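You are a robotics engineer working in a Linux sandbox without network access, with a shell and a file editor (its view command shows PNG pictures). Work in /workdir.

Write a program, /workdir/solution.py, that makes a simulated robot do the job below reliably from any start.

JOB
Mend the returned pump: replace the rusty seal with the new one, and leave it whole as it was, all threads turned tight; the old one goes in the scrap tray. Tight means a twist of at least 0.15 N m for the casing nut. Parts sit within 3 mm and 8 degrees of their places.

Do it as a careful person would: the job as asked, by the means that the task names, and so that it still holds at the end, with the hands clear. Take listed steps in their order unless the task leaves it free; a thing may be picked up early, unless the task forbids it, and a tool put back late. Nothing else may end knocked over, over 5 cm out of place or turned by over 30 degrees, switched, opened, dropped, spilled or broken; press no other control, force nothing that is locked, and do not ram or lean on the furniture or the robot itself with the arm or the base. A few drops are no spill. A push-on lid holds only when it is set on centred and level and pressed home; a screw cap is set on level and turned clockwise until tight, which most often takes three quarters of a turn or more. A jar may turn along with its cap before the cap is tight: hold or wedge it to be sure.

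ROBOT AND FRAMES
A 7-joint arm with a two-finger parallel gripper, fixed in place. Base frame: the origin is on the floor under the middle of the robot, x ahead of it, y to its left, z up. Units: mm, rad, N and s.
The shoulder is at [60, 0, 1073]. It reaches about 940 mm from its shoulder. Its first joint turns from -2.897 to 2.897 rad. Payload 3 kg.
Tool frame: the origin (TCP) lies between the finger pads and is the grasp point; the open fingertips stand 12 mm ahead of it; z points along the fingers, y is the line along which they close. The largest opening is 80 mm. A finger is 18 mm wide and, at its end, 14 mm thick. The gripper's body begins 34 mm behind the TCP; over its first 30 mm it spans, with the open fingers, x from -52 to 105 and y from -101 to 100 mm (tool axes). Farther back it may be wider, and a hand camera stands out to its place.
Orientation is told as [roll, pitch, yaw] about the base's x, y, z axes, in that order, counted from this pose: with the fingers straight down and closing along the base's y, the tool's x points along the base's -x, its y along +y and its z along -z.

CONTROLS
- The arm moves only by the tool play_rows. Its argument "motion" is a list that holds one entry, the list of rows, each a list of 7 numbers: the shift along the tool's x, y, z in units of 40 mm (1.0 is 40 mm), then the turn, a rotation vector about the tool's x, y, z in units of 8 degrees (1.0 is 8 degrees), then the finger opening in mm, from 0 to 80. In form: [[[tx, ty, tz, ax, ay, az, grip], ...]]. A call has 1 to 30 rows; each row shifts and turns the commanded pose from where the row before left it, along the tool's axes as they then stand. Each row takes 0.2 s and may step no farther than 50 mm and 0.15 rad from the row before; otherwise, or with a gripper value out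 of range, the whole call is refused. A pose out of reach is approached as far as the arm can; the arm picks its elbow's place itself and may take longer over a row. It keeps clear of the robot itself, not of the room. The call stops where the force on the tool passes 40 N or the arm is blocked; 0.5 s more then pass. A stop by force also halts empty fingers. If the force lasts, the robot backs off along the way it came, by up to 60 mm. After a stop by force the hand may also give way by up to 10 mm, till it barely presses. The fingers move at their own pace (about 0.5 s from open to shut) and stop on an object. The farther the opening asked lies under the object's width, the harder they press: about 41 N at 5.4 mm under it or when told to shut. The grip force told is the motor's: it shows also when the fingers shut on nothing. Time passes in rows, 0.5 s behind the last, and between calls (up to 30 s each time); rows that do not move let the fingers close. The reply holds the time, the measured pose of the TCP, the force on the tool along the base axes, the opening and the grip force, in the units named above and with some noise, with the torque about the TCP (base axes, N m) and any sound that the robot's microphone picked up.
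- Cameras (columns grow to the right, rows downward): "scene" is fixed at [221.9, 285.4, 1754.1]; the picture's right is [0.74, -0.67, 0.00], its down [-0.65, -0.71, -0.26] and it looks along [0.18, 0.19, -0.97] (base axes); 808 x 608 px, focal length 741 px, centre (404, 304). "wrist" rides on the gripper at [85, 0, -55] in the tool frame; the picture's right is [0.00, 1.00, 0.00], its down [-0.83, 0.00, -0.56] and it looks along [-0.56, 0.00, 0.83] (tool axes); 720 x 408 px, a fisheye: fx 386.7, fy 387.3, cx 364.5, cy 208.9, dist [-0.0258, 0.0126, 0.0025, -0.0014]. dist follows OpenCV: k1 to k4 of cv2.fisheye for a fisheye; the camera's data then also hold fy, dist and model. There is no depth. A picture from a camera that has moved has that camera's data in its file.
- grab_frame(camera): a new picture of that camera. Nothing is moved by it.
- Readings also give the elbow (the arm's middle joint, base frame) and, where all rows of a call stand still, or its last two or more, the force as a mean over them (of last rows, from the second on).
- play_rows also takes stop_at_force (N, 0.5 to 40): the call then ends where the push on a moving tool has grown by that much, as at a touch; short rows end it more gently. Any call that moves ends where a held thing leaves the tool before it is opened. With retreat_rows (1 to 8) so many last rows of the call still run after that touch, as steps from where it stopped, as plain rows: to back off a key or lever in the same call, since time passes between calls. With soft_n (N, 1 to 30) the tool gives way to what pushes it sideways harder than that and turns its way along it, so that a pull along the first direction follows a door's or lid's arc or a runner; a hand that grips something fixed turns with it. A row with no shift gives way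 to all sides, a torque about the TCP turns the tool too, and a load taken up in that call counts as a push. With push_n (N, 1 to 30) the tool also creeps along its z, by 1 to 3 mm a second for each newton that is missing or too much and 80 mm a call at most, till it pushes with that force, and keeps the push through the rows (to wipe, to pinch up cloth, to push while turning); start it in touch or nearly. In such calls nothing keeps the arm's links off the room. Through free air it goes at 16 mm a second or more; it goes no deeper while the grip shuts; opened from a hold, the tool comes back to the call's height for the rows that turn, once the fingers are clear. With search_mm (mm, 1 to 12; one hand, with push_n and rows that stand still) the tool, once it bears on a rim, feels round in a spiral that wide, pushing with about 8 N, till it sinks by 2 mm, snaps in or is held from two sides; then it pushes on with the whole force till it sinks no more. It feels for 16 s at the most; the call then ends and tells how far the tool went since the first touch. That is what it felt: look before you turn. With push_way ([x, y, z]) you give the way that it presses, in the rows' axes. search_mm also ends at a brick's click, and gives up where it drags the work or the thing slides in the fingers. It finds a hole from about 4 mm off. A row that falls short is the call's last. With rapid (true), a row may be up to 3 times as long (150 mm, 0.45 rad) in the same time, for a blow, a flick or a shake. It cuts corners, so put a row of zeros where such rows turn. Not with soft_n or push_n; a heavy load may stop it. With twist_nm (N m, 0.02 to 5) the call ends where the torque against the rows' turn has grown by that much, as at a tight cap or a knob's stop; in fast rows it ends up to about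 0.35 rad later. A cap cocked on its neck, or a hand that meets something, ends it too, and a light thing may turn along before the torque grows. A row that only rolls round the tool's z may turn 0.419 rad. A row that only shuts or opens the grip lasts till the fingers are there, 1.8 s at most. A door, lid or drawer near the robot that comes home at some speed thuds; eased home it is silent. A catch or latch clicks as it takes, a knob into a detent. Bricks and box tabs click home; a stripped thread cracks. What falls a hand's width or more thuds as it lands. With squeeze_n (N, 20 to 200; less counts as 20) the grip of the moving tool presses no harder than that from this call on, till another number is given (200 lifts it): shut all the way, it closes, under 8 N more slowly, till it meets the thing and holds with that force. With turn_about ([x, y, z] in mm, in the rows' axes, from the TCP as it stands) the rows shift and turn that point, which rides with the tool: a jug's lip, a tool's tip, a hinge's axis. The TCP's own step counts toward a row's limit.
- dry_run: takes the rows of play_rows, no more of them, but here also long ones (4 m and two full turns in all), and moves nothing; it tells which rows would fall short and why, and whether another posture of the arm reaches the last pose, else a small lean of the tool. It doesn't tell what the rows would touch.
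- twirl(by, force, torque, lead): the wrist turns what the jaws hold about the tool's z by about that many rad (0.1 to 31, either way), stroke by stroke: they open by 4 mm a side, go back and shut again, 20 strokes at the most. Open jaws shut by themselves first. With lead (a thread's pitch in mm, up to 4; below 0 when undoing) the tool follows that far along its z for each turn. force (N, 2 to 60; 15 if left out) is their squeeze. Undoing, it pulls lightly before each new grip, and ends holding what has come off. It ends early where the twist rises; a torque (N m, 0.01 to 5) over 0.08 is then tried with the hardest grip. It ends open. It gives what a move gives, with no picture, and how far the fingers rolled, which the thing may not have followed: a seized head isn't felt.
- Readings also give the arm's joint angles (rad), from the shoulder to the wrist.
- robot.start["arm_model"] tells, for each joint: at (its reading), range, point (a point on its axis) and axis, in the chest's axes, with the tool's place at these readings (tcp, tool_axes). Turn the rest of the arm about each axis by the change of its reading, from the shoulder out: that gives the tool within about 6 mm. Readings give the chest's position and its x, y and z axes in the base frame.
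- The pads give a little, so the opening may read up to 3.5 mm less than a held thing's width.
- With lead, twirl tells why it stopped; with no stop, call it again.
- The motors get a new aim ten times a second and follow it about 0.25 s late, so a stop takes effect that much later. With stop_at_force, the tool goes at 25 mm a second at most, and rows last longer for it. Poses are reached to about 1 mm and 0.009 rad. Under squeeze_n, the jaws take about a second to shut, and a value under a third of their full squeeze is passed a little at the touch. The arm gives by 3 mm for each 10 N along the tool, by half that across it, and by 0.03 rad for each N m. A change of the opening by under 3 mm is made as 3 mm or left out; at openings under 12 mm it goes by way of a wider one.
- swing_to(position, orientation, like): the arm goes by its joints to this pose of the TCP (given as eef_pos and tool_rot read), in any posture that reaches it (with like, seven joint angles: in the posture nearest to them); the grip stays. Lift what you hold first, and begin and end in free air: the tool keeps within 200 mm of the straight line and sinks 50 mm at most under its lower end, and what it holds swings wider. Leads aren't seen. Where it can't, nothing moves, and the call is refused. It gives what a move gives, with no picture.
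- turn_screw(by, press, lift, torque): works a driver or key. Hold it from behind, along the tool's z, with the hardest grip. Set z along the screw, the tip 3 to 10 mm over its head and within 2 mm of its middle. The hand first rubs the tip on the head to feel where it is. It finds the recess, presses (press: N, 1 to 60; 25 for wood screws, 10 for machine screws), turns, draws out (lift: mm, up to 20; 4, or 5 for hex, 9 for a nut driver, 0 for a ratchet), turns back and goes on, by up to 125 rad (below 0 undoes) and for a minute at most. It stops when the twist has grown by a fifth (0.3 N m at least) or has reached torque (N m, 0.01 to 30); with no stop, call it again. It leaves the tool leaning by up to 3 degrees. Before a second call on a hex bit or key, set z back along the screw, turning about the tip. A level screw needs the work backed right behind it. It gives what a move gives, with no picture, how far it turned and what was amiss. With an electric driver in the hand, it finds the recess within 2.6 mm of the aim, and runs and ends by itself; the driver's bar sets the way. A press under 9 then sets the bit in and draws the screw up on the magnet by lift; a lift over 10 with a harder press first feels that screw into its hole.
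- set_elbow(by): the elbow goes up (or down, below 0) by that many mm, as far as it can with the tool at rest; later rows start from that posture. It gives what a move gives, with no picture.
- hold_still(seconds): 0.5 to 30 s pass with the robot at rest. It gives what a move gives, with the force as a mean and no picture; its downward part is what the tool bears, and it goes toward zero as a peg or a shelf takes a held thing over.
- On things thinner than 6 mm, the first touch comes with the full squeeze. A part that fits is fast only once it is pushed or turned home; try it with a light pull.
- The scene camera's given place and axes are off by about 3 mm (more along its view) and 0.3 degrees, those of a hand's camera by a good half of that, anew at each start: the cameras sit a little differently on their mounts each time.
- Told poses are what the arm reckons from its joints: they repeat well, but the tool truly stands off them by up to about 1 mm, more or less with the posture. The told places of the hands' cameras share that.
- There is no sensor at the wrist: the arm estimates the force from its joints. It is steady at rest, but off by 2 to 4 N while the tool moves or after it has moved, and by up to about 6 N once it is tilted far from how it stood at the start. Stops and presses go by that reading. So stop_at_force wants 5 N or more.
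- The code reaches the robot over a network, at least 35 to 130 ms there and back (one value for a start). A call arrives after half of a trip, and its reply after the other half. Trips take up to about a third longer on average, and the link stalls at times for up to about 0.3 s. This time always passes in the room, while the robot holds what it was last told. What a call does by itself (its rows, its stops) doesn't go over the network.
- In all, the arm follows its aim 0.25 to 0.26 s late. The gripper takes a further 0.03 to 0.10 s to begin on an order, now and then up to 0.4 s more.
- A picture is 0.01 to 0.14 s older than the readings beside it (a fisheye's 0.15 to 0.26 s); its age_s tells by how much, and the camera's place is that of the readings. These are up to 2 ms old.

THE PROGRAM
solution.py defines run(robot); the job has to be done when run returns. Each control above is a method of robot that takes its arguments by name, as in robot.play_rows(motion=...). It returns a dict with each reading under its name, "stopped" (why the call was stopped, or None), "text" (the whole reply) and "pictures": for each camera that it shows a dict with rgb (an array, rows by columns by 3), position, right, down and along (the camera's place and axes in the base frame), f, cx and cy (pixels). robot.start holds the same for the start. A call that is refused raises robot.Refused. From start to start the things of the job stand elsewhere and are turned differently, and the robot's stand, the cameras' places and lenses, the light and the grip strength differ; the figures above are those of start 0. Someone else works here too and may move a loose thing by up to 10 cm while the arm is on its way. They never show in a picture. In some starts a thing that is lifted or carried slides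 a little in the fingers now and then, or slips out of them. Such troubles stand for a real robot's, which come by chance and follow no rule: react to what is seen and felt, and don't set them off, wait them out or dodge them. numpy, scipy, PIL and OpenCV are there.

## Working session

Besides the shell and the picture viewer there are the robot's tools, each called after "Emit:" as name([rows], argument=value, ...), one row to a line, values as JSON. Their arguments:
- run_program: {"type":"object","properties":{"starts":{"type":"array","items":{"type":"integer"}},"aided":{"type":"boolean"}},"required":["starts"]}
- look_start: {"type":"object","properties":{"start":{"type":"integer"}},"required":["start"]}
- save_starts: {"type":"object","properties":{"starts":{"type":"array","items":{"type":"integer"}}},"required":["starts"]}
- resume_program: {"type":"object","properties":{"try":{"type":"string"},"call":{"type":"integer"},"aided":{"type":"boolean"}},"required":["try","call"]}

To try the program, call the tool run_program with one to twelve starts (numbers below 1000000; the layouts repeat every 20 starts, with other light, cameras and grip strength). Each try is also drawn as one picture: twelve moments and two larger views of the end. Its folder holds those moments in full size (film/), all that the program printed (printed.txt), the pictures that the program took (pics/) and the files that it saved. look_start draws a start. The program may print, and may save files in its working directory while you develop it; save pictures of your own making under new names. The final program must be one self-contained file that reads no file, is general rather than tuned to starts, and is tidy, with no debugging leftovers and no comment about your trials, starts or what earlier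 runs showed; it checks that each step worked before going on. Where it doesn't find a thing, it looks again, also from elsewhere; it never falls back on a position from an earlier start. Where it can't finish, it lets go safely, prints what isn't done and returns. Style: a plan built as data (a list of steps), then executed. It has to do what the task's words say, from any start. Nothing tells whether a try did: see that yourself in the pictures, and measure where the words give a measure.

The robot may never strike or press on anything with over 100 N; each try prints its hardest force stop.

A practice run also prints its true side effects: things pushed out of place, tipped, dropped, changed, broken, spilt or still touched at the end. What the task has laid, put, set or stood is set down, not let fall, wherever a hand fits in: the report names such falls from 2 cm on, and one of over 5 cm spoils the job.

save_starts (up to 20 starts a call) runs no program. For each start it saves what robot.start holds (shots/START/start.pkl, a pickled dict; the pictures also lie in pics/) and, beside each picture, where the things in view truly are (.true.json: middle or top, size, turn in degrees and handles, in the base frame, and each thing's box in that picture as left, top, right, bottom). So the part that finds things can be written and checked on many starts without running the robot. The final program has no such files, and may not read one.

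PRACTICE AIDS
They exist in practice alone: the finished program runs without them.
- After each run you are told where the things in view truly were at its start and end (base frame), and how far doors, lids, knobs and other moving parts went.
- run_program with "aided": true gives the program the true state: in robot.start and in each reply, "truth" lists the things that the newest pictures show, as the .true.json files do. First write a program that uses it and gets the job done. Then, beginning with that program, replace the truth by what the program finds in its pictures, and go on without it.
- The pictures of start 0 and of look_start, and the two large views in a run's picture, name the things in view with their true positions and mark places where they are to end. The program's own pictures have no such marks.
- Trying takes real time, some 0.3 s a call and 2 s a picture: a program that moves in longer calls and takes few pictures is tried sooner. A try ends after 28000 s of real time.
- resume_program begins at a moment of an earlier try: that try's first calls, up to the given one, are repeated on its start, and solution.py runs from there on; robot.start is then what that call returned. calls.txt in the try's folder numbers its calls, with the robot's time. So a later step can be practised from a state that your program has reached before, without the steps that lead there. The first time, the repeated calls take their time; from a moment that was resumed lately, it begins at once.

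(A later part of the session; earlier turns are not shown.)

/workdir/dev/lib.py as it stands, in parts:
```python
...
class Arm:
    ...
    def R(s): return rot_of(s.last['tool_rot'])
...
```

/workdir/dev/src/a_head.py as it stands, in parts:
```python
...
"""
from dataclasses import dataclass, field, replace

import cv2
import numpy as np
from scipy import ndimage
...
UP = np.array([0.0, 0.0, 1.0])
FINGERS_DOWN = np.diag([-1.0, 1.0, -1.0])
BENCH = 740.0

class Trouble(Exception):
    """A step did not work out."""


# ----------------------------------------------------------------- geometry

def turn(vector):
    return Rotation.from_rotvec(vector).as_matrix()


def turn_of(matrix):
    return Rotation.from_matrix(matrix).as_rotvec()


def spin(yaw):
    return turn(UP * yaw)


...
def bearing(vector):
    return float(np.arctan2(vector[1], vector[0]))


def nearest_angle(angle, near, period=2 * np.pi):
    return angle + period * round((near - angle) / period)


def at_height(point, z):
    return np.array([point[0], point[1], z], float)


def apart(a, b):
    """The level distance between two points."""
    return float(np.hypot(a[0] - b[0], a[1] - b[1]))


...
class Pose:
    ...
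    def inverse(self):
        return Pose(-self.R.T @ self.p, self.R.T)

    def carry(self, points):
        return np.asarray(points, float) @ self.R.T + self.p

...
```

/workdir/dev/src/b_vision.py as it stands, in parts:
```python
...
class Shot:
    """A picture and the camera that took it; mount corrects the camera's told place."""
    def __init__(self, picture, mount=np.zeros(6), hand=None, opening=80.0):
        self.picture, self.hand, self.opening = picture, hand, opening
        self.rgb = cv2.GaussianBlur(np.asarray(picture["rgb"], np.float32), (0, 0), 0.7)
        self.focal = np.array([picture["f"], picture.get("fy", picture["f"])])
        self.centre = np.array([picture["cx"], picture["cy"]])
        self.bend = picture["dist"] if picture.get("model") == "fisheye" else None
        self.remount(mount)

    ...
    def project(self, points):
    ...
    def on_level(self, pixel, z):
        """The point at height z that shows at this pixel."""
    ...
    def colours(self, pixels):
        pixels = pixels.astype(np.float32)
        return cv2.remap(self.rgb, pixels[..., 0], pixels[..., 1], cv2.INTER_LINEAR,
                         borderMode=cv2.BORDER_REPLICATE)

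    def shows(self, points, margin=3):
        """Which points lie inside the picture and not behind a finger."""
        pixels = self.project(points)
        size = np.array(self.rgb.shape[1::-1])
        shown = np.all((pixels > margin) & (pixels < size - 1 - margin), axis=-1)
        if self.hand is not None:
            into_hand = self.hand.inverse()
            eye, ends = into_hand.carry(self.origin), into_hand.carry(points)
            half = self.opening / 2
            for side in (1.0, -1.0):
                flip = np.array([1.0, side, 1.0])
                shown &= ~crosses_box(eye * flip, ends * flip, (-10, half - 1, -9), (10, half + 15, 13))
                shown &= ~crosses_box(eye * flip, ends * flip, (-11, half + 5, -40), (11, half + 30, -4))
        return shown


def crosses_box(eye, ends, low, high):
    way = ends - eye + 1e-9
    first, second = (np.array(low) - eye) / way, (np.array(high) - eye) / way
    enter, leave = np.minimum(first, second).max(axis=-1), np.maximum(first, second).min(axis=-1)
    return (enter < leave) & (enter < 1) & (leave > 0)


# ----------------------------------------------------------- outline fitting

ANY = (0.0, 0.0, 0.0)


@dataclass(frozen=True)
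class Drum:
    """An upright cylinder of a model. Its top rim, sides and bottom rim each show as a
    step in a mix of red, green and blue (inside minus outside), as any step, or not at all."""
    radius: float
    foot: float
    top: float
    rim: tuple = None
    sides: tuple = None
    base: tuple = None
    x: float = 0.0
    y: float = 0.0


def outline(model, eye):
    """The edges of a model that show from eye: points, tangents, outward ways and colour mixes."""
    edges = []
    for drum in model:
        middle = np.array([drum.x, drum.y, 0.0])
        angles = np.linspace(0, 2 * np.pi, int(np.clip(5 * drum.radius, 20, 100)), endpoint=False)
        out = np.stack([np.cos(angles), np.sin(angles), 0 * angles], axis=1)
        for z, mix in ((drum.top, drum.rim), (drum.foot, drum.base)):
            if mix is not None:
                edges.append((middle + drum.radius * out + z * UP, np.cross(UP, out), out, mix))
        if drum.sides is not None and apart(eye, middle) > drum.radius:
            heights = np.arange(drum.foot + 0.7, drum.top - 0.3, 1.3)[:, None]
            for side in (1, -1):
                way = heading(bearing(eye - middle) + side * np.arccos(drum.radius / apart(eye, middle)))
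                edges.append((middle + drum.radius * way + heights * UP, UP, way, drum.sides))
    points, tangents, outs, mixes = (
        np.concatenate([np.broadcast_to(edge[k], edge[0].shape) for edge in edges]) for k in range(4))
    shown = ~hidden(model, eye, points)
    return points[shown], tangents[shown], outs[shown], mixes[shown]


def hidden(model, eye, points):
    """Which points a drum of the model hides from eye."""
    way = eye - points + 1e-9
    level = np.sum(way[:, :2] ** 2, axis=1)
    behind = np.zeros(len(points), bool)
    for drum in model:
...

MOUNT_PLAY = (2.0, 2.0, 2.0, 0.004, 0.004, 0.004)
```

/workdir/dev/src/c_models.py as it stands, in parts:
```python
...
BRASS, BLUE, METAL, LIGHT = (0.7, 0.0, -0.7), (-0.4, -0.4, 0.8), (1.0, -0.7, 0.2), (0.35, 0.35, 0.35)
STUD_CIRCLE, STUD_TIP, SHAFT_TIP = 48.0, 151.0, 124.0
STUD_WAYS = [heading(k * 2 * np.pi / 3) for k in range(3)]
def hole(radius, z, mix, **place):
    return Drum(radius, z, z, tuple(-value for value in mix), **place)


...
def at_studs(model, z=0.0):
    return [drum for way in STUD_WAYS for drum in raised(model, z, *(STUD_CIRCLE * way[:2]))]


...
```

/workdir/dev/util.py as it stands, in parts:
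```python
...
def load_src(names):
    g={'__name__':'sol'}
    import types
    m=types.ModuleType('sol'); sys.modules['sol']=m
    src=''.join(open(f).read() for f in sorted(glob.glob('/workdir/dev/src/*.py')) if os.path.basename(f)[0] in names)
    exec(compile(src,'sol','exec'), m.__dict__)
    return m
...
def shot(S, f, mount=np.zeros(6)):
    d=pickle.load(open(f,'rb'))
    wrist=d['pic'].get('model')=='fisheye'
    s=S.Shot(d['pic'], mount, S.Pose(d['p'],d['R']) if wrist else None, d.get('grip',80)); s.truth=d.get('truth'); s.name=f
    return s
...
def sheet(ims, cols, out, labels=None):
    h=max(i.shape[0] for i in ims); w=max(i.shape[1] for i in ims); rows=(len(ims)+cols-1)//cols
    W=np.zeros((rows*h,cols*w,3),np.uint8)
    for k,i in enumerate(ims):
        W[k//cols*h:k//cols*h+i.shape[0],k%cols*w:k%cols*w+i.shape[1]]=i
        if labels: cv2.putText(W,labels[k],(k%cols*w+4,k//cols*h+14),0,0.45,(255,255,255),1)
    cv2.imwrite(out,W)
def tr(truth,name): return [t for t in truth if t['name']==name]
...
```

View /tmp/m.png

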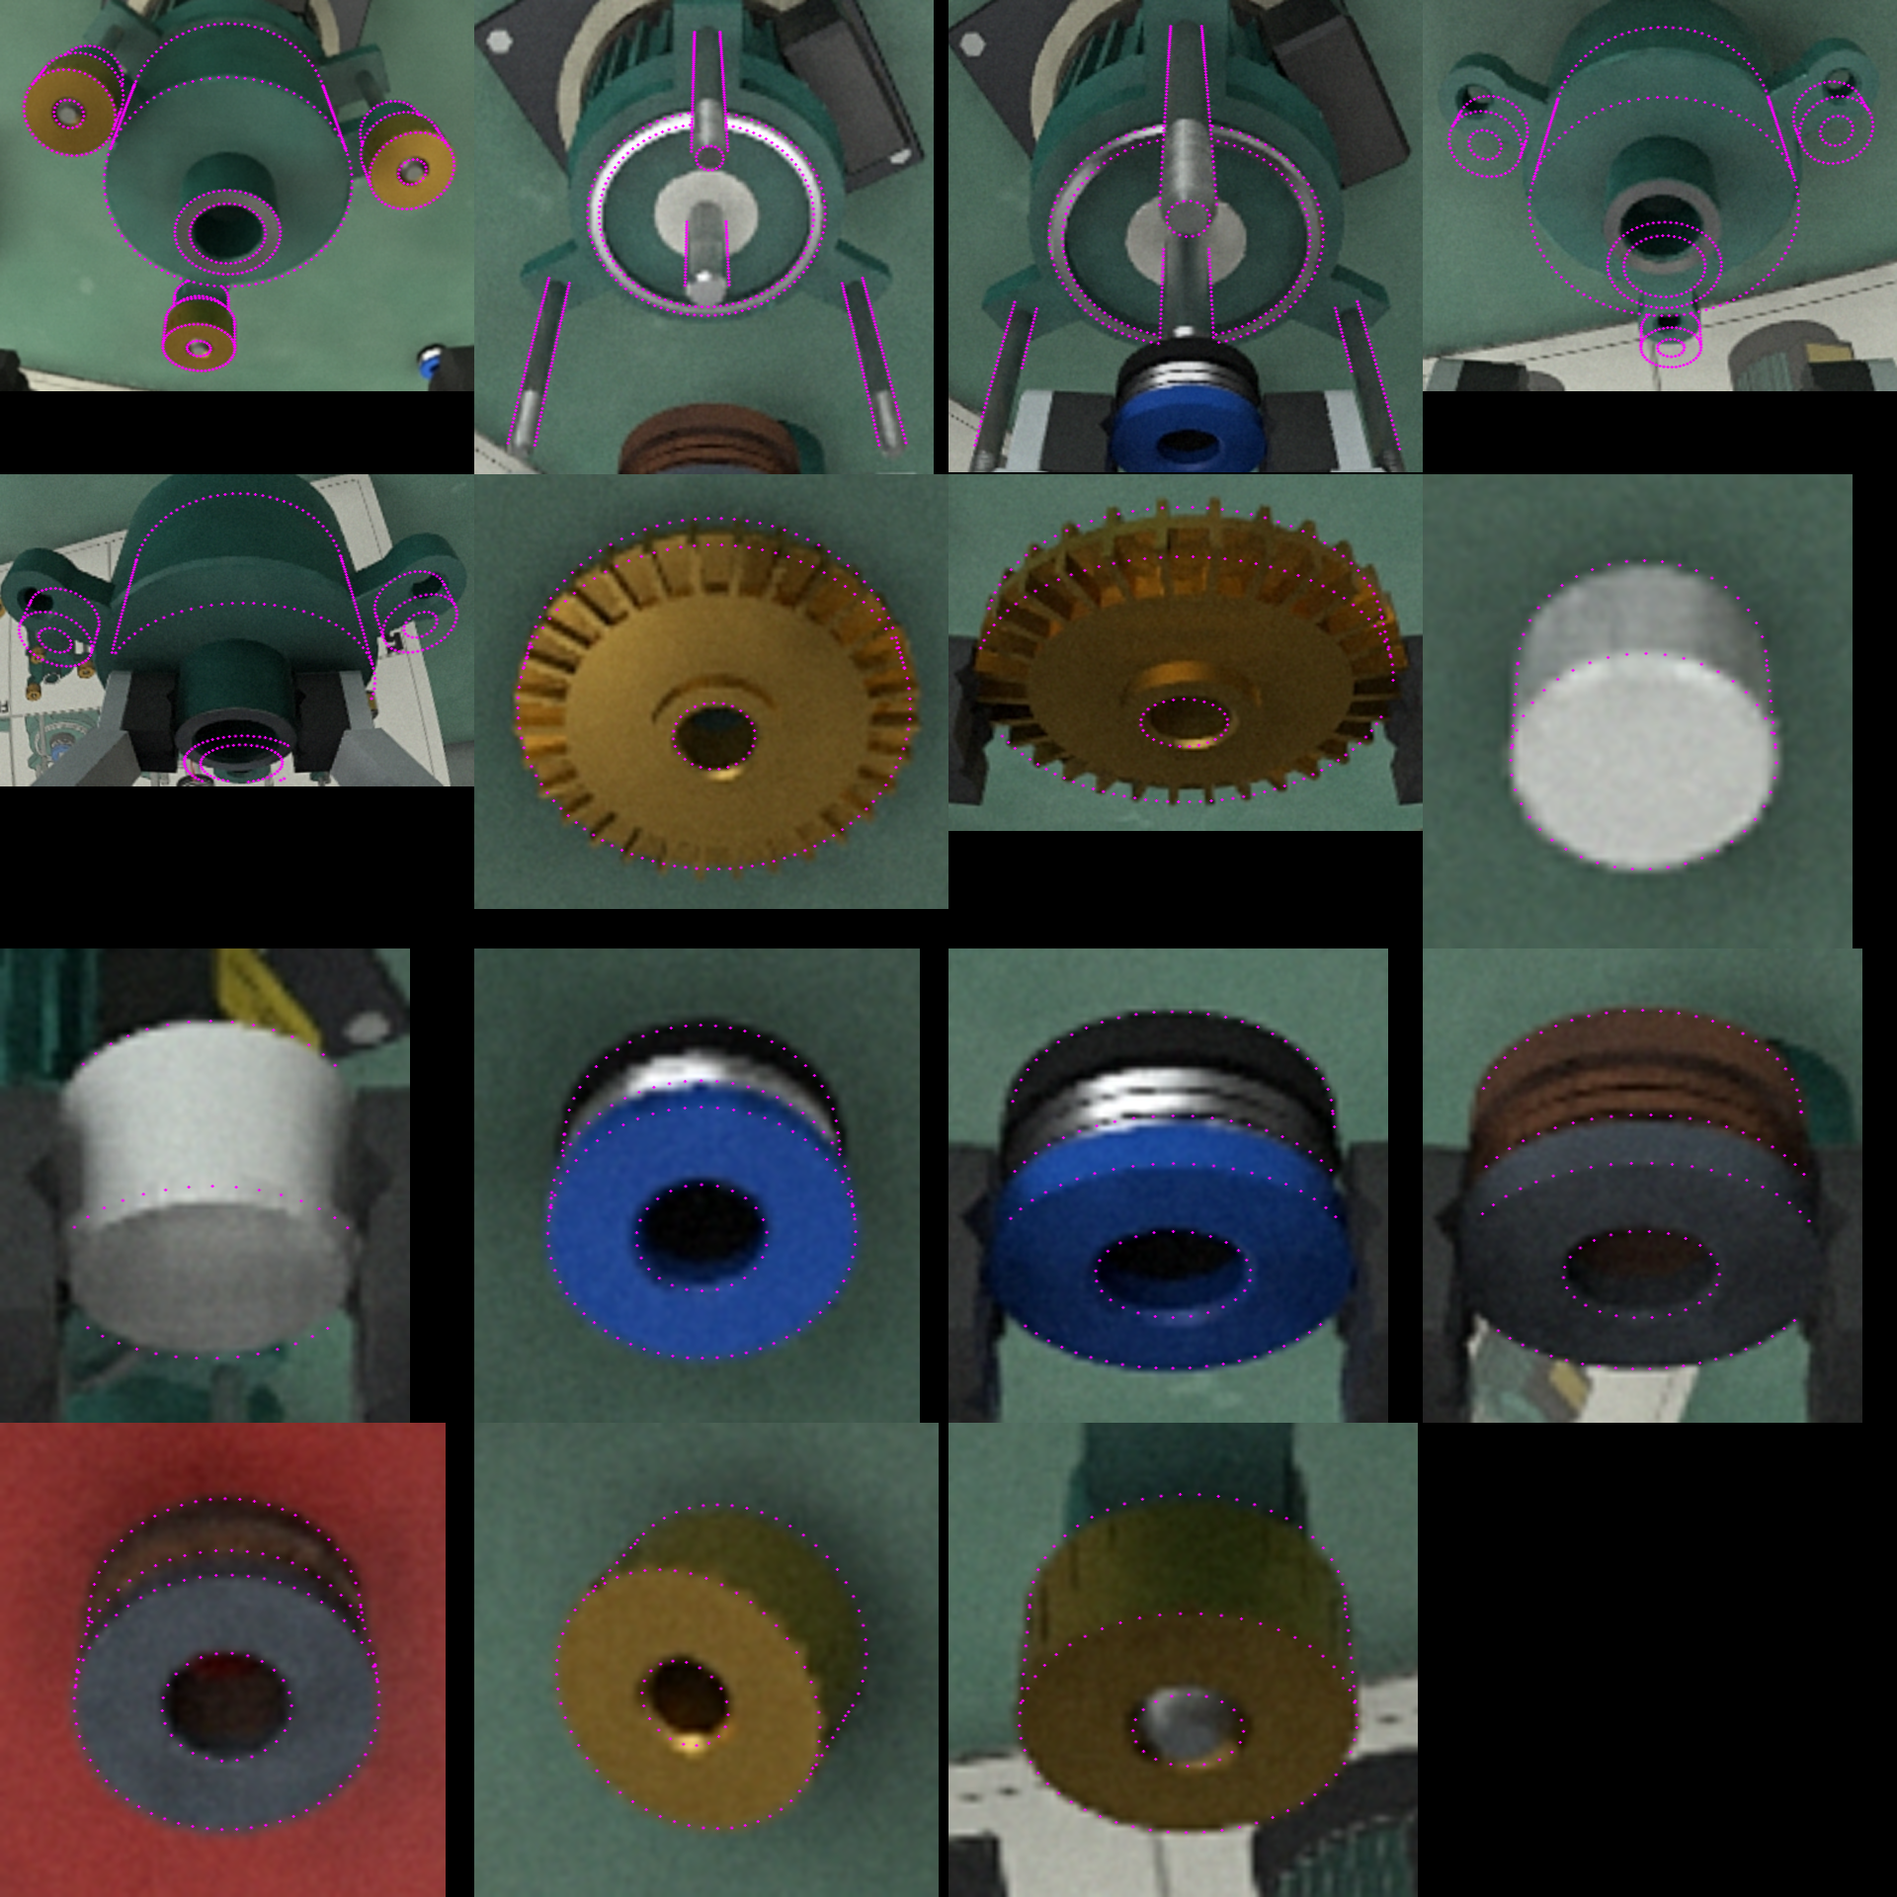

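```bash
cd /workdir; cat > dev/t4.py <<'EOF'
import sys; sys.path.insert(0,'/workdir/dev')
from util import *
S=load_src('abc')
def tints(rgb):
    rgb=cv2.GaussianBlur(rgb,(0,0),0.8)+6
    red,blue=np.log(rgb[...,0]/rgb[...,1]),np.log(rgb[...,2]/rgb[...,1]); light=rgb.mean(2)
    g=(red<-0.15)&(red>-0.6)&(blue<0.05)&(blue>-0.4)&(light>45)
    r0,b0,l0=np.median(red[g]),np.median(blue[g]),np.median(light[g])
    return red-r0,blue-b0,light/l0,(r0,b0,l0)
def classes(rgb):
    r,b,l,ref=tints(rgb)
    out=np.zeros(rgb.shape,np.uint8)
    out[(abs(r)<0.13)&(abs(b)<0.11)&(l>0.5)&(l<1.7)]=(0,140,0)
    out[(r>0.7)&(b>-0.25)&(r-b<9)]=(0,0,255)
    out[(r>0.25)&(b<-0.3)&(r<0.9)]=(0,220,255)
    out[(b>0.4)&(r<0.1)]=(255,60,0)
    out[(r>0.18)&(r<0.5)&(b>0.0)&(b<0.3)&(l>1.2)]=(255,255,255)
    out[(r<-0.15)&(b>-0.05)&(b<0.25)]=(120,120,0)
    return out,ref
ims=[]
for st in range(20):
    d=pickle.load(open(f'shots/{st}/start.pkl','rb'))
    s=S.Shot(d['pictures']['scene']); o,ref=classes(s.rgb); print(st,np.round(ref,2),np.round(classes(S.Shot(d['pictures']['wrist']).rgb)[1],2))
    ims.append(cv2.resize(o,None,fx=0.48,fy=0.48,interpolation=cv2.INTER_AREA))
for f in ['019_start0/high0','019_start6/high0','019_start15/v9','008_start19/s_top','009_start19/g_cover']:
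    ims.append(cv2.resize(classes(shot(S,'runs/'+f+'.pkl').rgb)[0],None,fx=0.53,fy=0.53,interpolation=cv2.INTER_AREA))
sheet(ims,5,'/tmp/m.png',[str(i) for i in range(25)])
EOF
python3 dev/t4.py
```

```text
0 [-2.8000e-01 -1.3000e-01  1.3363e+02] [ -0.26  -0.18 126.8 ]
1 [ -0.25  -0.12 115.61] [-2.3000e-01 -1.2000e-01  1.5098e+02]
2 [ -0.18  -0.16 110.8 ] [ -0.27  -0.12 119.31]
3 [ -0.25  -0.14 106.45] [ -0.27  -0.13 125.88]
4 [ -0.2   -0.18 120.64] [ -0.21  -0.17 141.24]
5 [ -0.29  -0.14 115.29] [ -0.27  -0.13 117.84]
6 [-2.8000e-01 -1.1000e-01  1.3122e+02] [ -0.22  -0.16 120.9 ]
7 [-2.5000e-01 -1.1000e-01  1.1587e+02] [-2.3000e-01 -1.3000e-01  1.3983e+02]
8 [-2.4000e-01 -1.7000e-01  1.7558e+02] [-3.3000e-01 -8.0000e-02  1.2702e+02]
9 [-0.21 -0.19 72.84] [-2.8000e-01 -1.2000e-01  1.2035e+02]
10 [-2.600e-01 -1.300e-01  1.313e+02] [-3.2000e-01 -1.0000e-01  1.5017e+02]
11 [-2.800e-01 -8.000e-02  1.175e+02] [ -0.25  -0.12 109.98]
12 [ -0.22  -0.15 116.55] [ -0.26  -0.13 116.68]
13 [-2.6000e-01 -1.1000e-01  1.1324e+02] [-2.9000e-01 -6.0000e-02  1.1827e+02]
14 [-2.9000e-01 -9.0000e-02  1.2339e+02] [-2.5000e-01 -9.0000e-02  1.4043e+02]
15 [-2.6000e-01 -1.0000e-01  1.2603e+02] [-2.7000e-01 -9.0000e-02  1.2728e+02]
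16 [ -0.25  -0.15 114.73] [ -0.28  -0.13 111.78]
17 [ -0.24  -0.16 107.66] [ -0.25  -0.13 121.63]
18 [-2.400e-01 -8.000e-02  1.438e+02] [-2.800e-01 -9.000e-02  1.418e+02]
19 [ -0.27  -0.14 109.8 ] [-2.7000e-01 -1.2000e-01  1.2317e+02]
```

View /tmp/m.png

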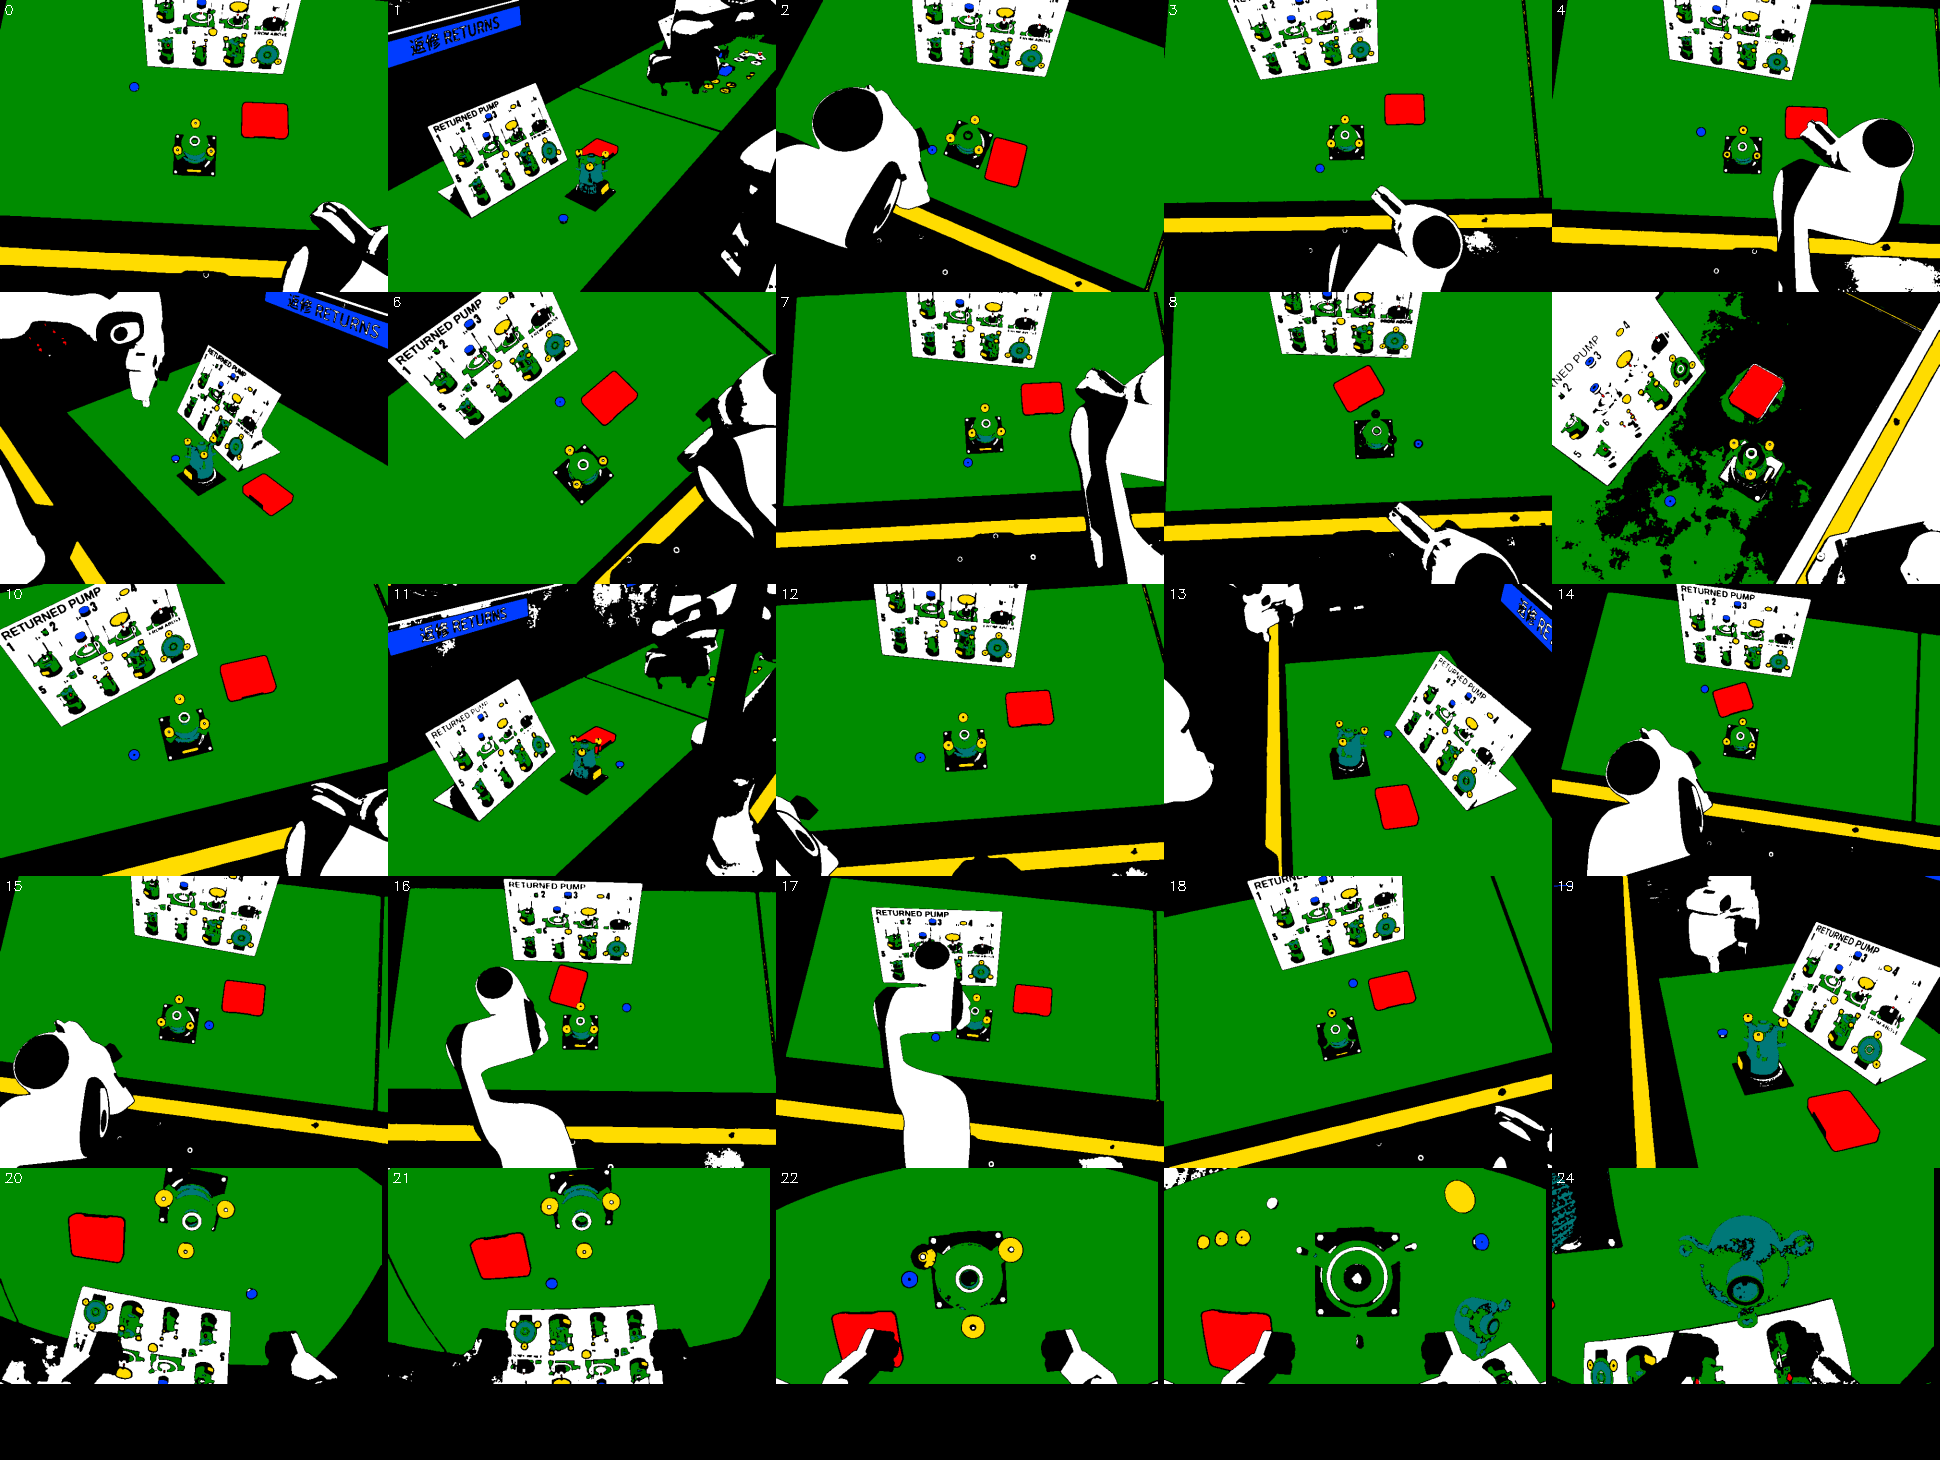

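```bash
cd /workdir; cat > /tmp/a.py <<'EOF'
import sys; sys.path.insert(0,'/workdir/dev')
from util import *
import json
S=load_src('abc'); ims=[]
for st in (8,9,18):
    d=pickle.load(open(f'shots/{st}/start.pkl','rb')); s=S.Shot(d['pictures']['scene']); ims.append(cv2.resize(s.picture['rgb'][:,:,::-1],None,fx=.75,fy=.75))
    for t in json.load(open(f'shots/{st}/pics/000_scene.true.json'))['things']:
        if t['name']=='casing nut':
            c=np.array(t['centre'])+[7,0,7]; print(st,s.colours(s.project(c)[None,None]).round(),s.colours(s.project(c+[100,-100,-150])[None,None]).round())
sheet(ims,3,'/tmp/m.png')
EOF
python3 /tmp/a.py
```

```text
8 [[[188. 183. 161.]]] [[[170. 212. 183.]]]
8 [[[174. 164. 125.]]] [[[155. 198. 167.]]]
8 [[[152. 147. 124.]]] [[[163. 199. 170.]]]
9 [[[254. 226. 117.]]] [[[105. 113.  93.]]]
9 [[[254. 234. 130.]]] [[[129. 140. 113.]]]
9 [[[255. 233. 127.]]] [[[131. 139. 115.]]]
18 [[[214. 203. 135.]]] [[[119. 149. 140.]]]
18 [[[233. 225. 157.]]] [[[124. 159. 146.]]]
18 [[[202. 189. 137.]]] [[[128. 156. 146.]]]
```

View /tmp/m.png

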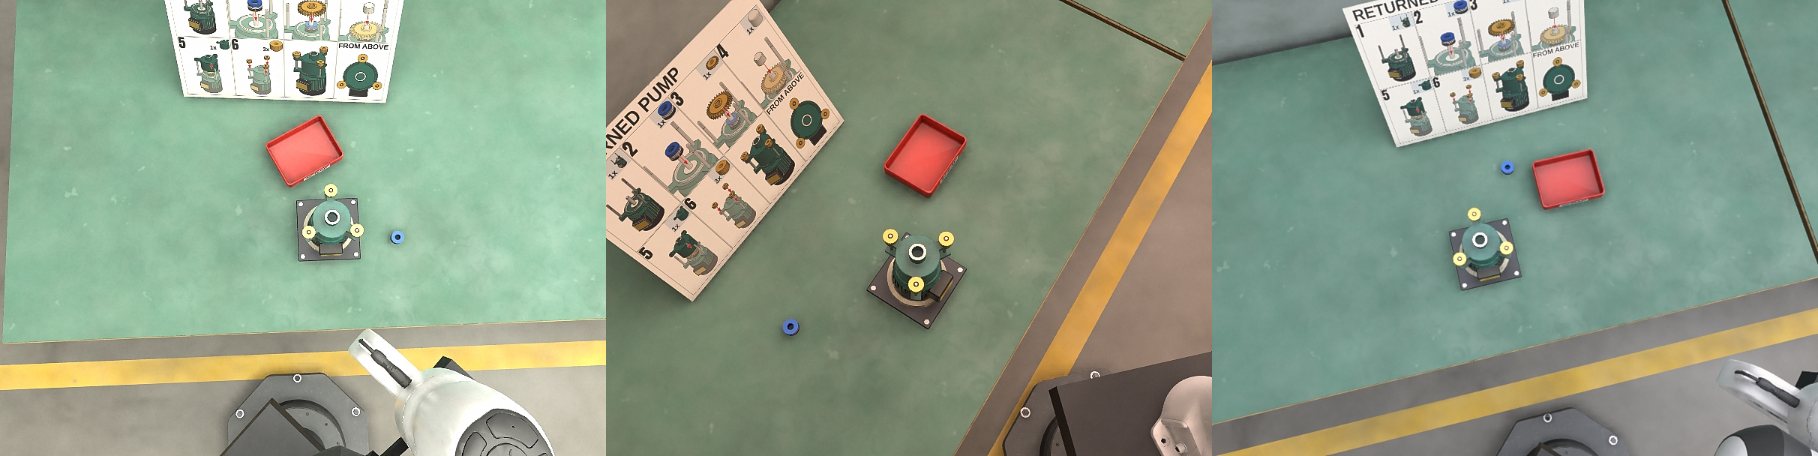

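```bash
cd /workdir; df -h . | tail -1; python3 - <<'EOF'
import re
p='dev/src/b_vision.py'; s=open(p).read()
s=s.replace('''        self.picture, self.hand, self.opening = picture, hand, opening
''','''        self.picture, self.hand, self.opening = picture, hand, opening
        self.in_front = None
''')
s=s.replace('''(11, half + 30, -4))
        return shown
''','''(11, half + 30, -4))
        if self.in_front is not None:
            model, pose = self.in_front
            shown &= ~hidden(model, pose.inverse().carry(self.origin), pose.inverse().carry(points))
        return shown

    @cached_property
    def masks(self):
        """Where the picture shows each colour, judged against the green of the bench."""
        rgb = cv2.GaussianBlur(self.rgb, (0, 0), 0.8) + 6.0
        red, blue, light = np.log(rgb[..., 0] / rgb[..., 1]), np.log(rgb[..., 2] / rgb[..., 1]), rgb.mean(axis=2)
        green = (red < 0) & (blue < 0.1) & (red + blue < -0.15) & (light > 45)
        if green.sum() < 100:
            raise Trouble("the picture does not show the bench")
        red, blue = red - np.median(red[green]), blue - np.median(blue[green])
        light = light / np.median(light[green])
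        grey = (red > 0.05) & (red < 0.5) & (blue > 0.0) & (blue < 0.45) & (red + blue > 0.22)
        return {"bench": (abs(red) < 0.13) & (abs(blue) < 0.11) & (light > 0.5) & (light < 1.7),
                "red": (red > 0.6) & (blue > -0.12),
                "brass": (red > 0.12) & (blue < -0.14),
                "blue": (blue > 0.35) & (red < 0.0),
                "grey": grey,
                "white": grey & (light > 1.15)}

    def blobs(self, colour, z, least, most):
        """Middles, at height z, of the patches of a colour whose area in mm^2 lies in a range.
        Drawings, which have paper around them, are left out."""
        mask = ndimage.binary_fill_holes(ndimage.binary_opening(self.masks[colour]))
        _, _, stats, middles = cv2.connectedComponentsWithStats(mask.astype(np.uint8))
        found = []
        for stat, middle in zip(stats[1:], middles[1:]):
            point = self.on_level(middle, z)
            size = np.linalg.norm(point - self.origin) / self.focal[0]
            if least < stat[cv2.CC_STAT_AREA] * size ** 2 < most and self.shows(point):
                low, high = np.maximum(middle - 50 / size, 0).astype(int), (middle + 50 / size).astype(int) + 1
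                if self.masks["white"][low[1]:high[1], low[0]:high[0]].mean() < 0.4:
                    found.append(point)
        return found

    def sample(self, mask, points):
        pixels = self.project(points).astype(np.float32)
        return cv2.remap(mask.astype(np.uint8), pixels[..., 0], pixels[..., 1], cv2.INTER_NEAREST) > 0
''')
s=s.replace("lie inside the picture and not behind a finger.","lie inside the picture and not behind a finger or the part in the hand.")
s=s.replace('''

MOUNT_PLAY = (2.0, 2.0, 2.0, 0.004, 0.004, 0.004)
''','\n').replace('''ANY = (0.0, 0.0, 0.0)
''','''ANY = (0.0, 0.0, 0.0)
MOUNT_PLAY = (2.0, 2.0, 2.0, 0.004, 0.004, 0.004)
''')
open(p,'w').write(s.rstrip()+'\n')
p='dev/src/a_head.py'; s=open(p).read()
s=s.replace("from dataclasses import dataclass, field, replace\n","from dataclasses import dataclass, field, replace\nfrom functools import cached_property\nfrom itertools import combinations, product\n")
s=s.replace('''    """A step did not work out."""
''','''    """A step did not work out."""


class Dropped(Trouble):
    """The part in the hand has left the fingers."""
''')
open(p,'w').write(s.rstrip()+'\n')
p='dev/src/c_models.py'; s=open(p).read()
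s=s[:s.index('NUT = ')]+'''@dataclass(frozen=True)
class Kind:
    """A sort of part. Heights count from its foot; seat is its foot's height over the bench when fitted."""
    model: list
    colour: str
    area: tuple
    radius: float
    height: float
    width: float
    grip: float
    opening: float
    seat: float


NUT = Kind([Drum(7.0, 0, 3.5), Drum(11.1, 3.5, 13.8, BRASS, BRASS, BRASS), hole(3.6, 13.8, BRASS)],
           "brass", (150, 800), radius=11, height=14, width=22, grip=14, opening=33, seat=136)
COVER = Kind([Drum(34.0, 0, 45.6, ANY, ANY, ANY), Drum(12.8, 46, 64.2, METAL), hole(9.0, 64.2, METAL),
              *at_studs([Drum(9.0, 38, 46, ANY, ANY, ANY), hole(4.0, 46, LIGHT)])],
             "grey", (150, 900), radius=57, height=64, width=26, grip=61, opening=46, seat=90)
CLIP = Kind([Drum(8.9, 0, 11.8, ANY, ANY, LIGHT)],
            "grey", (150, 600), radius=9, height=12, width=18, grip=13.5, opening=30, seat=116)
IMPELLER = Kind([Drum(27.0, 1, 8, BRASS, BRASS, BRASS), Drum(9.0, 8, 11), hole(5.5, 11, BRASS)],
                "brass", (400, 3200), radius=28, height=11, width=56, grip=13.5, opening=70, seat=105)
OLD_SEAL = Kind([Drum(12.3, 0, 4, None, ANY, ANY), Drum(11.0, 4, 10.5), Drum(12.5, 10.5, 14, ANY, ANY, ANY),
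                 hole(5.2, 14, ANY)],
                "grey", (100, 900), radius=12.5, height=14, width=25, grip=18.5, opening=36, seat=91)
NEW_SEAL = Kind([Drum(12.3, 0, 4, None, ANY, ANY), Drum(11.0, 4, 10.5), Drum(12.5, 10.5, 14, BLUE, BLUE, BLUE),
                 hole(5.2, 14, BLUE)],
                "blue", (40, 900), radius=12.5, height=14, width=25, grip=13.5, opening=37, seat=91)
BODY = [Drum(37.0, 10, 90), Drum(30.1, 90, 93.3, METAL), hole(26.9, 93.6, METAL),
        Drum(4.8, 90, SHAFT_TIP - 2, None, ANY),
        *at_studs([Drum(2.9, 85, STUD_TIP - 1, None, ANY), Drum(2.0, STUD_TIP - 1, STUD_TIP, METAL)])]


@dataclass
class Part:
    """A part and what is known of it. place is pump, hand, bench, tray or lost."""
    name: str
    kind: Kind
    place: str = "pump"
    stud: int = None
    pose: Pose = None

    def seat(self, pump):
        beside = 0.0 if self.stud is None else STUD_CIRCLE * STUD_WAYS[self.stud]
        return pump @ Pose(beside + self.kind.seat * UP)


def pumps_in(shot):
    """Poses at which three brass patches stand as the casing nuts do, the best first."""
    nuts = shot.blobs("brass", BENCH + NUT.seat + 10, *NUT.area)
    found = []
    for three in combinations(nuts, 3):
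        miss = max(abs(apart(a, b) - STUD_CIRCLE * np.sqrt(3)) for a, b in combinations(three, 2))
        middle = np.mean(three, axis=0)
        if miss < 12 and 250 < apart(middle, SHOULDER) < 850:
            yaw = np.angle(sum(np.exp(3j * bearing(nut - middle)) for nut in three)) / 3
            found.append((miss, Pose(at_height(middle, BENCH), spin(yaw))))
    return [pose for _, pose in sorted(found, key=lambda entry: entry[0])]


TRAY_SIZE, TRAY_FLOOR, TRAY_RIM = (130.0, 100.0), 4.0, 28.0


def tray_in(shot):
    """The pose of the red tray, if the picture shows the whole of it."""
    contours, _ = cv2.findContours(shot.masks["red"].astype(np.uint8), cv2.RETR_EXTERNAL, cv2.CHAIN_APPROX_NONE)
    for contour in sorted(contours, key=cv2.contourArea, reverse=True)[:3]:
        rim = np.array([shot.on_level(pixel, BENCH + 0.7 * TRAY_RIM)[:2] for pixel in cv2.convexHull(contour)[:, 0]])
        middle, sides, degrees = cv2.minAreaRect(rim.astype(np.float32))
        if np.all(np.abs(np.sort(sides)[::-1] - TRAY_SIZE - 5) < 20):
            return Pose(at_height(middle, BENCH), spin(np.radians(degrees + 90 * (sides[0] < sides[1]))))
    return None
'''
open(p,'w').write(s)
EOF
sed -i 's/^BENCH = 740.0/BENCH = 740.0\nSHOULDER = np.array([60.0, 0.0, 1073.0])/' dev/src/a_head.py
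cat > dev/src/d_map.py <<'EOF'


# ---------------------------------------------------------- room for the hand

def hand_pose(point, yaw, tilt=0.0):
    """The hand with its fingers down; a positive tilt lowers the camera's side."""
    return Pose(np.asarray(point, float), spin(yaw) @ FINGERS_DOWN @ turn([0.0, tilt, 0.0]))


def hand_yaw(pose):
    return bearing(pose.R[:, 1]) - np.pi / 2


def wrist_strain(point, yaw):
    """How far the last joint stands from the middle of its range with the hand at this yaw."""
    return abs(nearest_angle(bearing(point - SHOULDER) - yaw - WRIST_MIDDLE, 0.0))


def box_points(x, y, z):
    return list(product(*(np.linspace(low, high, int((high - low) / 12) + 2) for low, high in (x, y)), z))


WRIST_MIDDLE, WRIST_EASY = -0.8, 2.3
HAND_BODY = np.array(box_points((-17, 17), (-101, 101), (-34,)) + box_points((-31, 31), (-103, 103), (-50, -100))
                     + box_points((-52, -29), (-45, 45), (-44, -82)) + box_points((30, 105), (-25, 25), (-48, -82))
                     + box_points((-50, 95), (-50, 50), (-105, -170)))


def hand_points(opening):
    half = opening / 2
    fingers = np.array(box_points((-9, 9), (half, half + 14), (12,)) + box_points((-11, 11), (half, half + 28), (-12,)))
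    return np.concatenate([HAND_BODY, fingers, fingers * (1, -1, 1)])


class BenchMap:
    """Where the bench around the pump is bare, on a grid."""
    CELL, SPAN, LAYER = 4.0, 480.0, 8.0

    def __init__(self, middle):
        offsets = np.arange(-self.SPAN, self.SPAN, self.CELL)
        self.points = at_height(middle, BENCH) + np.stack(
            [*np.meshgrid(offsets, offsets, indexing="ij"), np.zeros((len(offsets),) * 2)], axis=-1)
        self.bare = np.zeros(self.points.shape[:2], bool)

    def add(self, shot):
        count, labels, stats, _ = cv2.connectedComponentsWithStats(shot.masks["bench"].astype(np.uint8))
        wide = (stats[:, cv2.CC_STAT_AREA] > 0.03 * labels.size) & (np.arange(count) > 0)
        self.bare |= shot.sample(wide[labels], self.points) & shot.shows(self.points)

    def cells(self, points):
        index = np.rint((np.asarray(points)[..., :2] - self.points[0, 0, :2]) / self.CELL).astype(int)
        return tuple(np.moveaxis(np.clip(index, 0, len(self.bare) - 1), -1, 0))

    def distances(self, point):
        return np.linalg.norm(self.points[..., :2] - point[:2], axis=-1)

    def inside(self, pose, size):
        local = np.abs(pose.inverse().carry(self.points)[..., :2])
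        return np.all(local < np.array(size) / 2, axis=-1)

    def clear(self, pose, size):
        self.bare |= self.inside(pose, size)


class Room:
    """The heights of what stands on the bench, and the room that this leaves."""

    def __init__(self, bench, pump, tray, parts):
        self.bench = bench
        from_pump = bench.distances(pump.p)
        ground = ndimage.binary_closing(bench.bare, iterations=2)
        foreign = ~ground & (from_pump > 105)
        self.from_edge = ndimage.distance_transform_edt(~foreign) * bench.CELL
        heights = np.where(ground, 0.0, 12.0) + 2.0 * bench.CELL * ndimage.distance_transform_edt(foreign)
        raised_areas = [(from_pump < 68, 85.0), (from_pump < 42, 155.0)]
        raised_areas += [(bench.distances(pump.carry(STUD_CIRCLE * way)) < 13, 155.0) for way in STUD_WAYS]
        raised_areas += [(bench.distances(part.pose.p) < part.kind.radius + 2, part.kind.height + 2) for part in parts]
        if tray is not None:
            raised_areas.append((bench.inside(tray, TRAY_SIZE) & ~bench.inside(tray, np.subtract(TRAY_SIZE, 12)),
                                 TRAY_RIM))
        for area, height in raised_areas:
            heights[area] = np.maximum(heights[area], height)
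        self.gaps = np.stack([ndimage.distance_transform_edt(heights <= level) * bench.CELL - bench.CELL / 2
                              for level in np.arange(0.0, 280.0, bench.LAYER)])

    def gap(self, points):
        """The level distance from points to the nearest thing that reaches up to them."""
        layers = np.clip((points[..., 2] - BENCH - 3) // self.bench.LAYER, 0, len(self.gaps) - 1).astype(int)
        return self.gaps[(layers, *self.bench.cells(points))]

    def gap_of_hand(self, hand, opening):
        points = hand.carry(hand_points(opening))
        return -1.0 if points[:len(HAND_BODY), 2].min() < BENCH + 3 else float(self.gap(points).min())
EOF
cat > dev/src/e_arm.py <<'EOF'


# ---------------------------------------------------------------------- arm

SHIFT_UNIT, TURN_UNIT, SHUT = 40.0, np.radians(8.0), 0.0
GIVE = 0.3


class Arm:
    """Moves, grips and pictures. Every move starts from the measured pose."""

    def __init__(self, robot):
        self.robot, self.state = robot, robot.start
        self.opening = float(np.clip(robot.start["grip_width"], 0.0, 80.0))
        self.least_width = None
        self.mount = np.zeros(6)

    @property
    def pose(self):
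        return Pose(np.array(self.state["eef_pos"], float),
                    Rotation.from_euler("xyz", self.state["tool_rot"]).as_matrix() @ FINGERS_DOWN)

    @property
    def wrist(self):
        return self.state["joint angles"][6]

    @property
    def width(self):
        return self.state["grip_width"]

    @property
    def lifting_force(self):
        return self.state["force"][2]

    def call(self, control, **arguments):
        """Run a control; tells whether it ran to its end."""
        self.state = getattr(self.robot, control)(**arguments)
        if self.least_width is not None and self.width < self.least_width:
            self.least_width = None
            raise Dropped("the part slipped out of the fingers")
        return not self.state["stopped"]

    def play(self, rows, **options):
        rows = [[float(value) for value in row] for row in rows]
        self.opening = rows[-1][6]
        return all(self.call("play_rows", motion=[rows[k:k + 30]], **options) for k in range(0, len(rows), 30))

    def rows_to(self, target, step=45.0):
        """Rows along a straight line; the hand turns the way that the wrist's range allows."""
        start = self.pose
        shift = target.p - start.p
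        sweep = nearest_angle(bearing(target.p - SHOULDER) - bearing(start.p - SHOULDER), 0.0)
        yaw = nearest_angle(hand_yaw(target) - hand_yaw(start), 0.0)
        if abs(yaw) > 0.3:
            yaw = nearest_angle(yaw, self.wrist + sweep - WRIST_MIDDLE)
        lean = turn_of(start.R.T @ spin(-yaw) @ target.R)
        count = int(max(np.linalg.norm(shift) / step, np.hypot(yaw, 1.2 * np.linalg.norm(lean)) / 0.13)) + 1
        frames = [spin(yaw * share) @ start.R @ turn(lean * share) for share in np.linspace(0, 1, count + 1)]
        return [[*(before.T @ shift / count / SHIFT_UNIT), *(turn_of(before.T @ after) / TURN_UNIT), self.opening]
                for before, after in zip(frames, frames[1:])]

    def go(self, target, step=45.0, **options):
        return self.play(self.rows_to(target, step), **options)

    def reach(self, target, within=2.5, step=45.0, **options):
        """Go to a pose through free air, and correct what is left over."""
        for _ in range(3):
            free = self.go(target, step, **options)
            miss = np.linalg.norm(self.pose.p - target.p)
            if free and miss < within:
                return
        if not free or miss > 4.0:
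            raise Trouble("the hand did not get to its place")

    def rise(self, z):
        if self.pose.p[2] < z - 5:
            self.reach(Pose(at_height(self.pose.p, z), self.pose.R), within=20.0)

    def travel(self, target, height):
        """Go up to a safe height, across, and down to the target."""
        if apart(self.pose.p, target.p) > 8 or np.linalg.norm(turn_of(self.pose.R.T @ target.R)) > 0.1:
            self.rise(height)
            if target.p[2] < height - 5:
                self.reach(Pose(at_height(target.p, height), target.R), within=8.0)
        self.reach(target)

    def nudge(self, down, step=2.0, **options):
        """Shift the commanded pose straight down, whatever load the arm is under."""
        count = int(abs(down) / step) + 1
        shift = self.pose.R.T @ UP * -down / count / SHIFT_UNIT
        return self.play([[*shift, 0, 0, 0, self.opening]] * count, **options)

    def still(self, opening):
        return [[0, 0, 0, 0, 0, 0, opening]]

    def roll(self, angle, opening, rate=0.41):
        count = int(abs(angle) / rate) + 1
        return [[0, 0, 0, 0, 0, angle / count / TURN_UNIT, opening]] * count

    def jaws(self, opening):
        self.least_width = None
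        self.play(self.still(opening))

    def grip(self, width):
        """Shut the jaws on a part of this width; from now on its loss is noticed."""
        self.jaws(SHUT)
        if not width - 4.5 < self.width < width + 2.0:
            raise Trouble(f"the jaws shut to {self.width:.1f} mm instead of {width:.0f} mm")
        self.least_width = self.width - 5.0

    def look(self, camera="wrist"):
        self.call("hold_still", seconds=0.5)
        picture = self.robot.grab_frame(camera=camera)["pictures"][camera]
        return Shot(picture, self.mount, self.pose, self.width) if camera == "wrist" else Shot(picture)
EOF
cat > dev/t5.py <<'EOF'
import sys; sys.path.insert(0,'/workdir/dev')
from util import *
import json
S=load_src('abcde'); np.set_printoptions(precision=1,suppress=True)
for f in sorted(glob.glob('shots/*/start.pkl'),key=lambda f:int(f.split('/')[1])):
    st=int(f.split('/')[1]); d=pickle.load(open(f,'rb')); s=S.Shot(d['pictures']['scene'])
    T=json.load(open(f'shots/{st}/pics/000_scene.true.json'))['things']
    nuts=[t['centre'] for t in tr(T,'casing nut')]; c=np.mean(nuts,0) if len(nuts)==3 else np.full(3,np.nan)
    P=S.pumps_in(s); t=S.tray_in(s); b=s.blobs('blue',752,*S.NEW_SEAL.area)
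    tt=tr(T,'scrap'); ns=tr(T,'new seal')
    print(st,'pump',[round(S.apart(p.p,c),1) for p in P],'tray',None if t is None or not tt else (round(S.apart(t.p,tt[0]['top']),1), round((np.degrees(t.yaw)-tt[0]['yaw']+90)%180-90)),'seal',[round(S.apart(q,ns[0]['centre'])) for q in b] if ns else b)
EOF
python3 dev/t5.py
```

```text
/dev/vda        252G  1.9G   80G   3% /
0 pump [7.4] tray (9.9, 0) seal [8]
1 pump [4.4] tray (13.4, 1) seal [1662, 3]
2 pump [6.9] tray (7.5, 0) seal [9]
3 pump [8.3] tray (9.4, 0) seal [8]
4 pump [2.0] tray (4.2, 1) seal [2]
5 pump [568.8, 587.1, 545.8, 560.0, 575.7, 540.8, 3.6, 579.3, 599.3, 552.2, 565.8, 590.9, 537.7, 557.2, 536.5, 535.5, 603.9, 549.7, 543.9, 539.6] tray (3.5, 0) seal [5]
6 pump [5.0] tray (5.5, 0) seal [6]
7 pump [2.8] tray (3.8, 0) seal [3]
8 pump [] tray (8.5, 0) seal [7]
9 pump [2.9] tray (3.0, 0) seal [3]
10 pump [1.1] tray (0.3, 0) seal [1]
11 pump [5.8] tray (11.8, 0) seal [5]
12 pump [5.4] tray (6.2, 0) seal [7]
13 pump [14.1, 494.5, 493.2, 513.9, 502.3, 499.3, 526.0, 505.9, 497.0] tray (10.0, 0) seal [1191, 1126, 17]
14 pump [12.7] tray (13.6, 1) seal [14]
15 pump [0.8] tray (2.8, 0) seal [2]
16 pump [3.5] tray (4.0, 0) seal [3]
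17 pump [] tray (4.4, 0) seal [3]
18 pump [3.6] tray (6.4, 0) seal [6]
19 pump [7.5] tray (7.1, 0) seal [7]
```

```bash
cd /workdir; cat > /tmp/a.py <<'EOF'
import sys; sys.path.insert(0,'/workdir/dev')
from util import *
import json
S=load_src('abc'); ims=[]
for st in (8,5,13):
    d=pickle.load(open(f'shots/{st}/start.pkl','rb')); s=S.Shot(d['pictures']['scene']); 
    im=s.picture['rgb'][:,:,::-1].copy(); im[s.masks['brass']]=(255,0,255); ims.append(cv2.resize(im,None,fx=.75,fy=.75))
    if st==8:
        c=s.picture['rgb'][245:265,430:452].reshape(-1,3); print(c[c.sum(1)>600][::12].tolist(), np.median(s.rgb[s.masks['bench']],0))
sheet(ims,3,'/tmp/m.png')
EOF
python3 /tmp/a.py
```

```text
[[213, 229, 174], [214, 233, 181], [251, 255, 211], [251, 252, 180], [255, 255, 180], [255, 255, 180], [254, 255, 184], [231, 243, 194], [255, 255, 183], [255, 255, 196], [255, 255, 255], [255, 255, 184], [254, 255, 184], [254, 255, 203], [255, 255, 184], [255, 255, 187], [253, 253, 187], [255, 255, 193], [255, 255, 221]] [151.13272 194.42963 163.20618]
```

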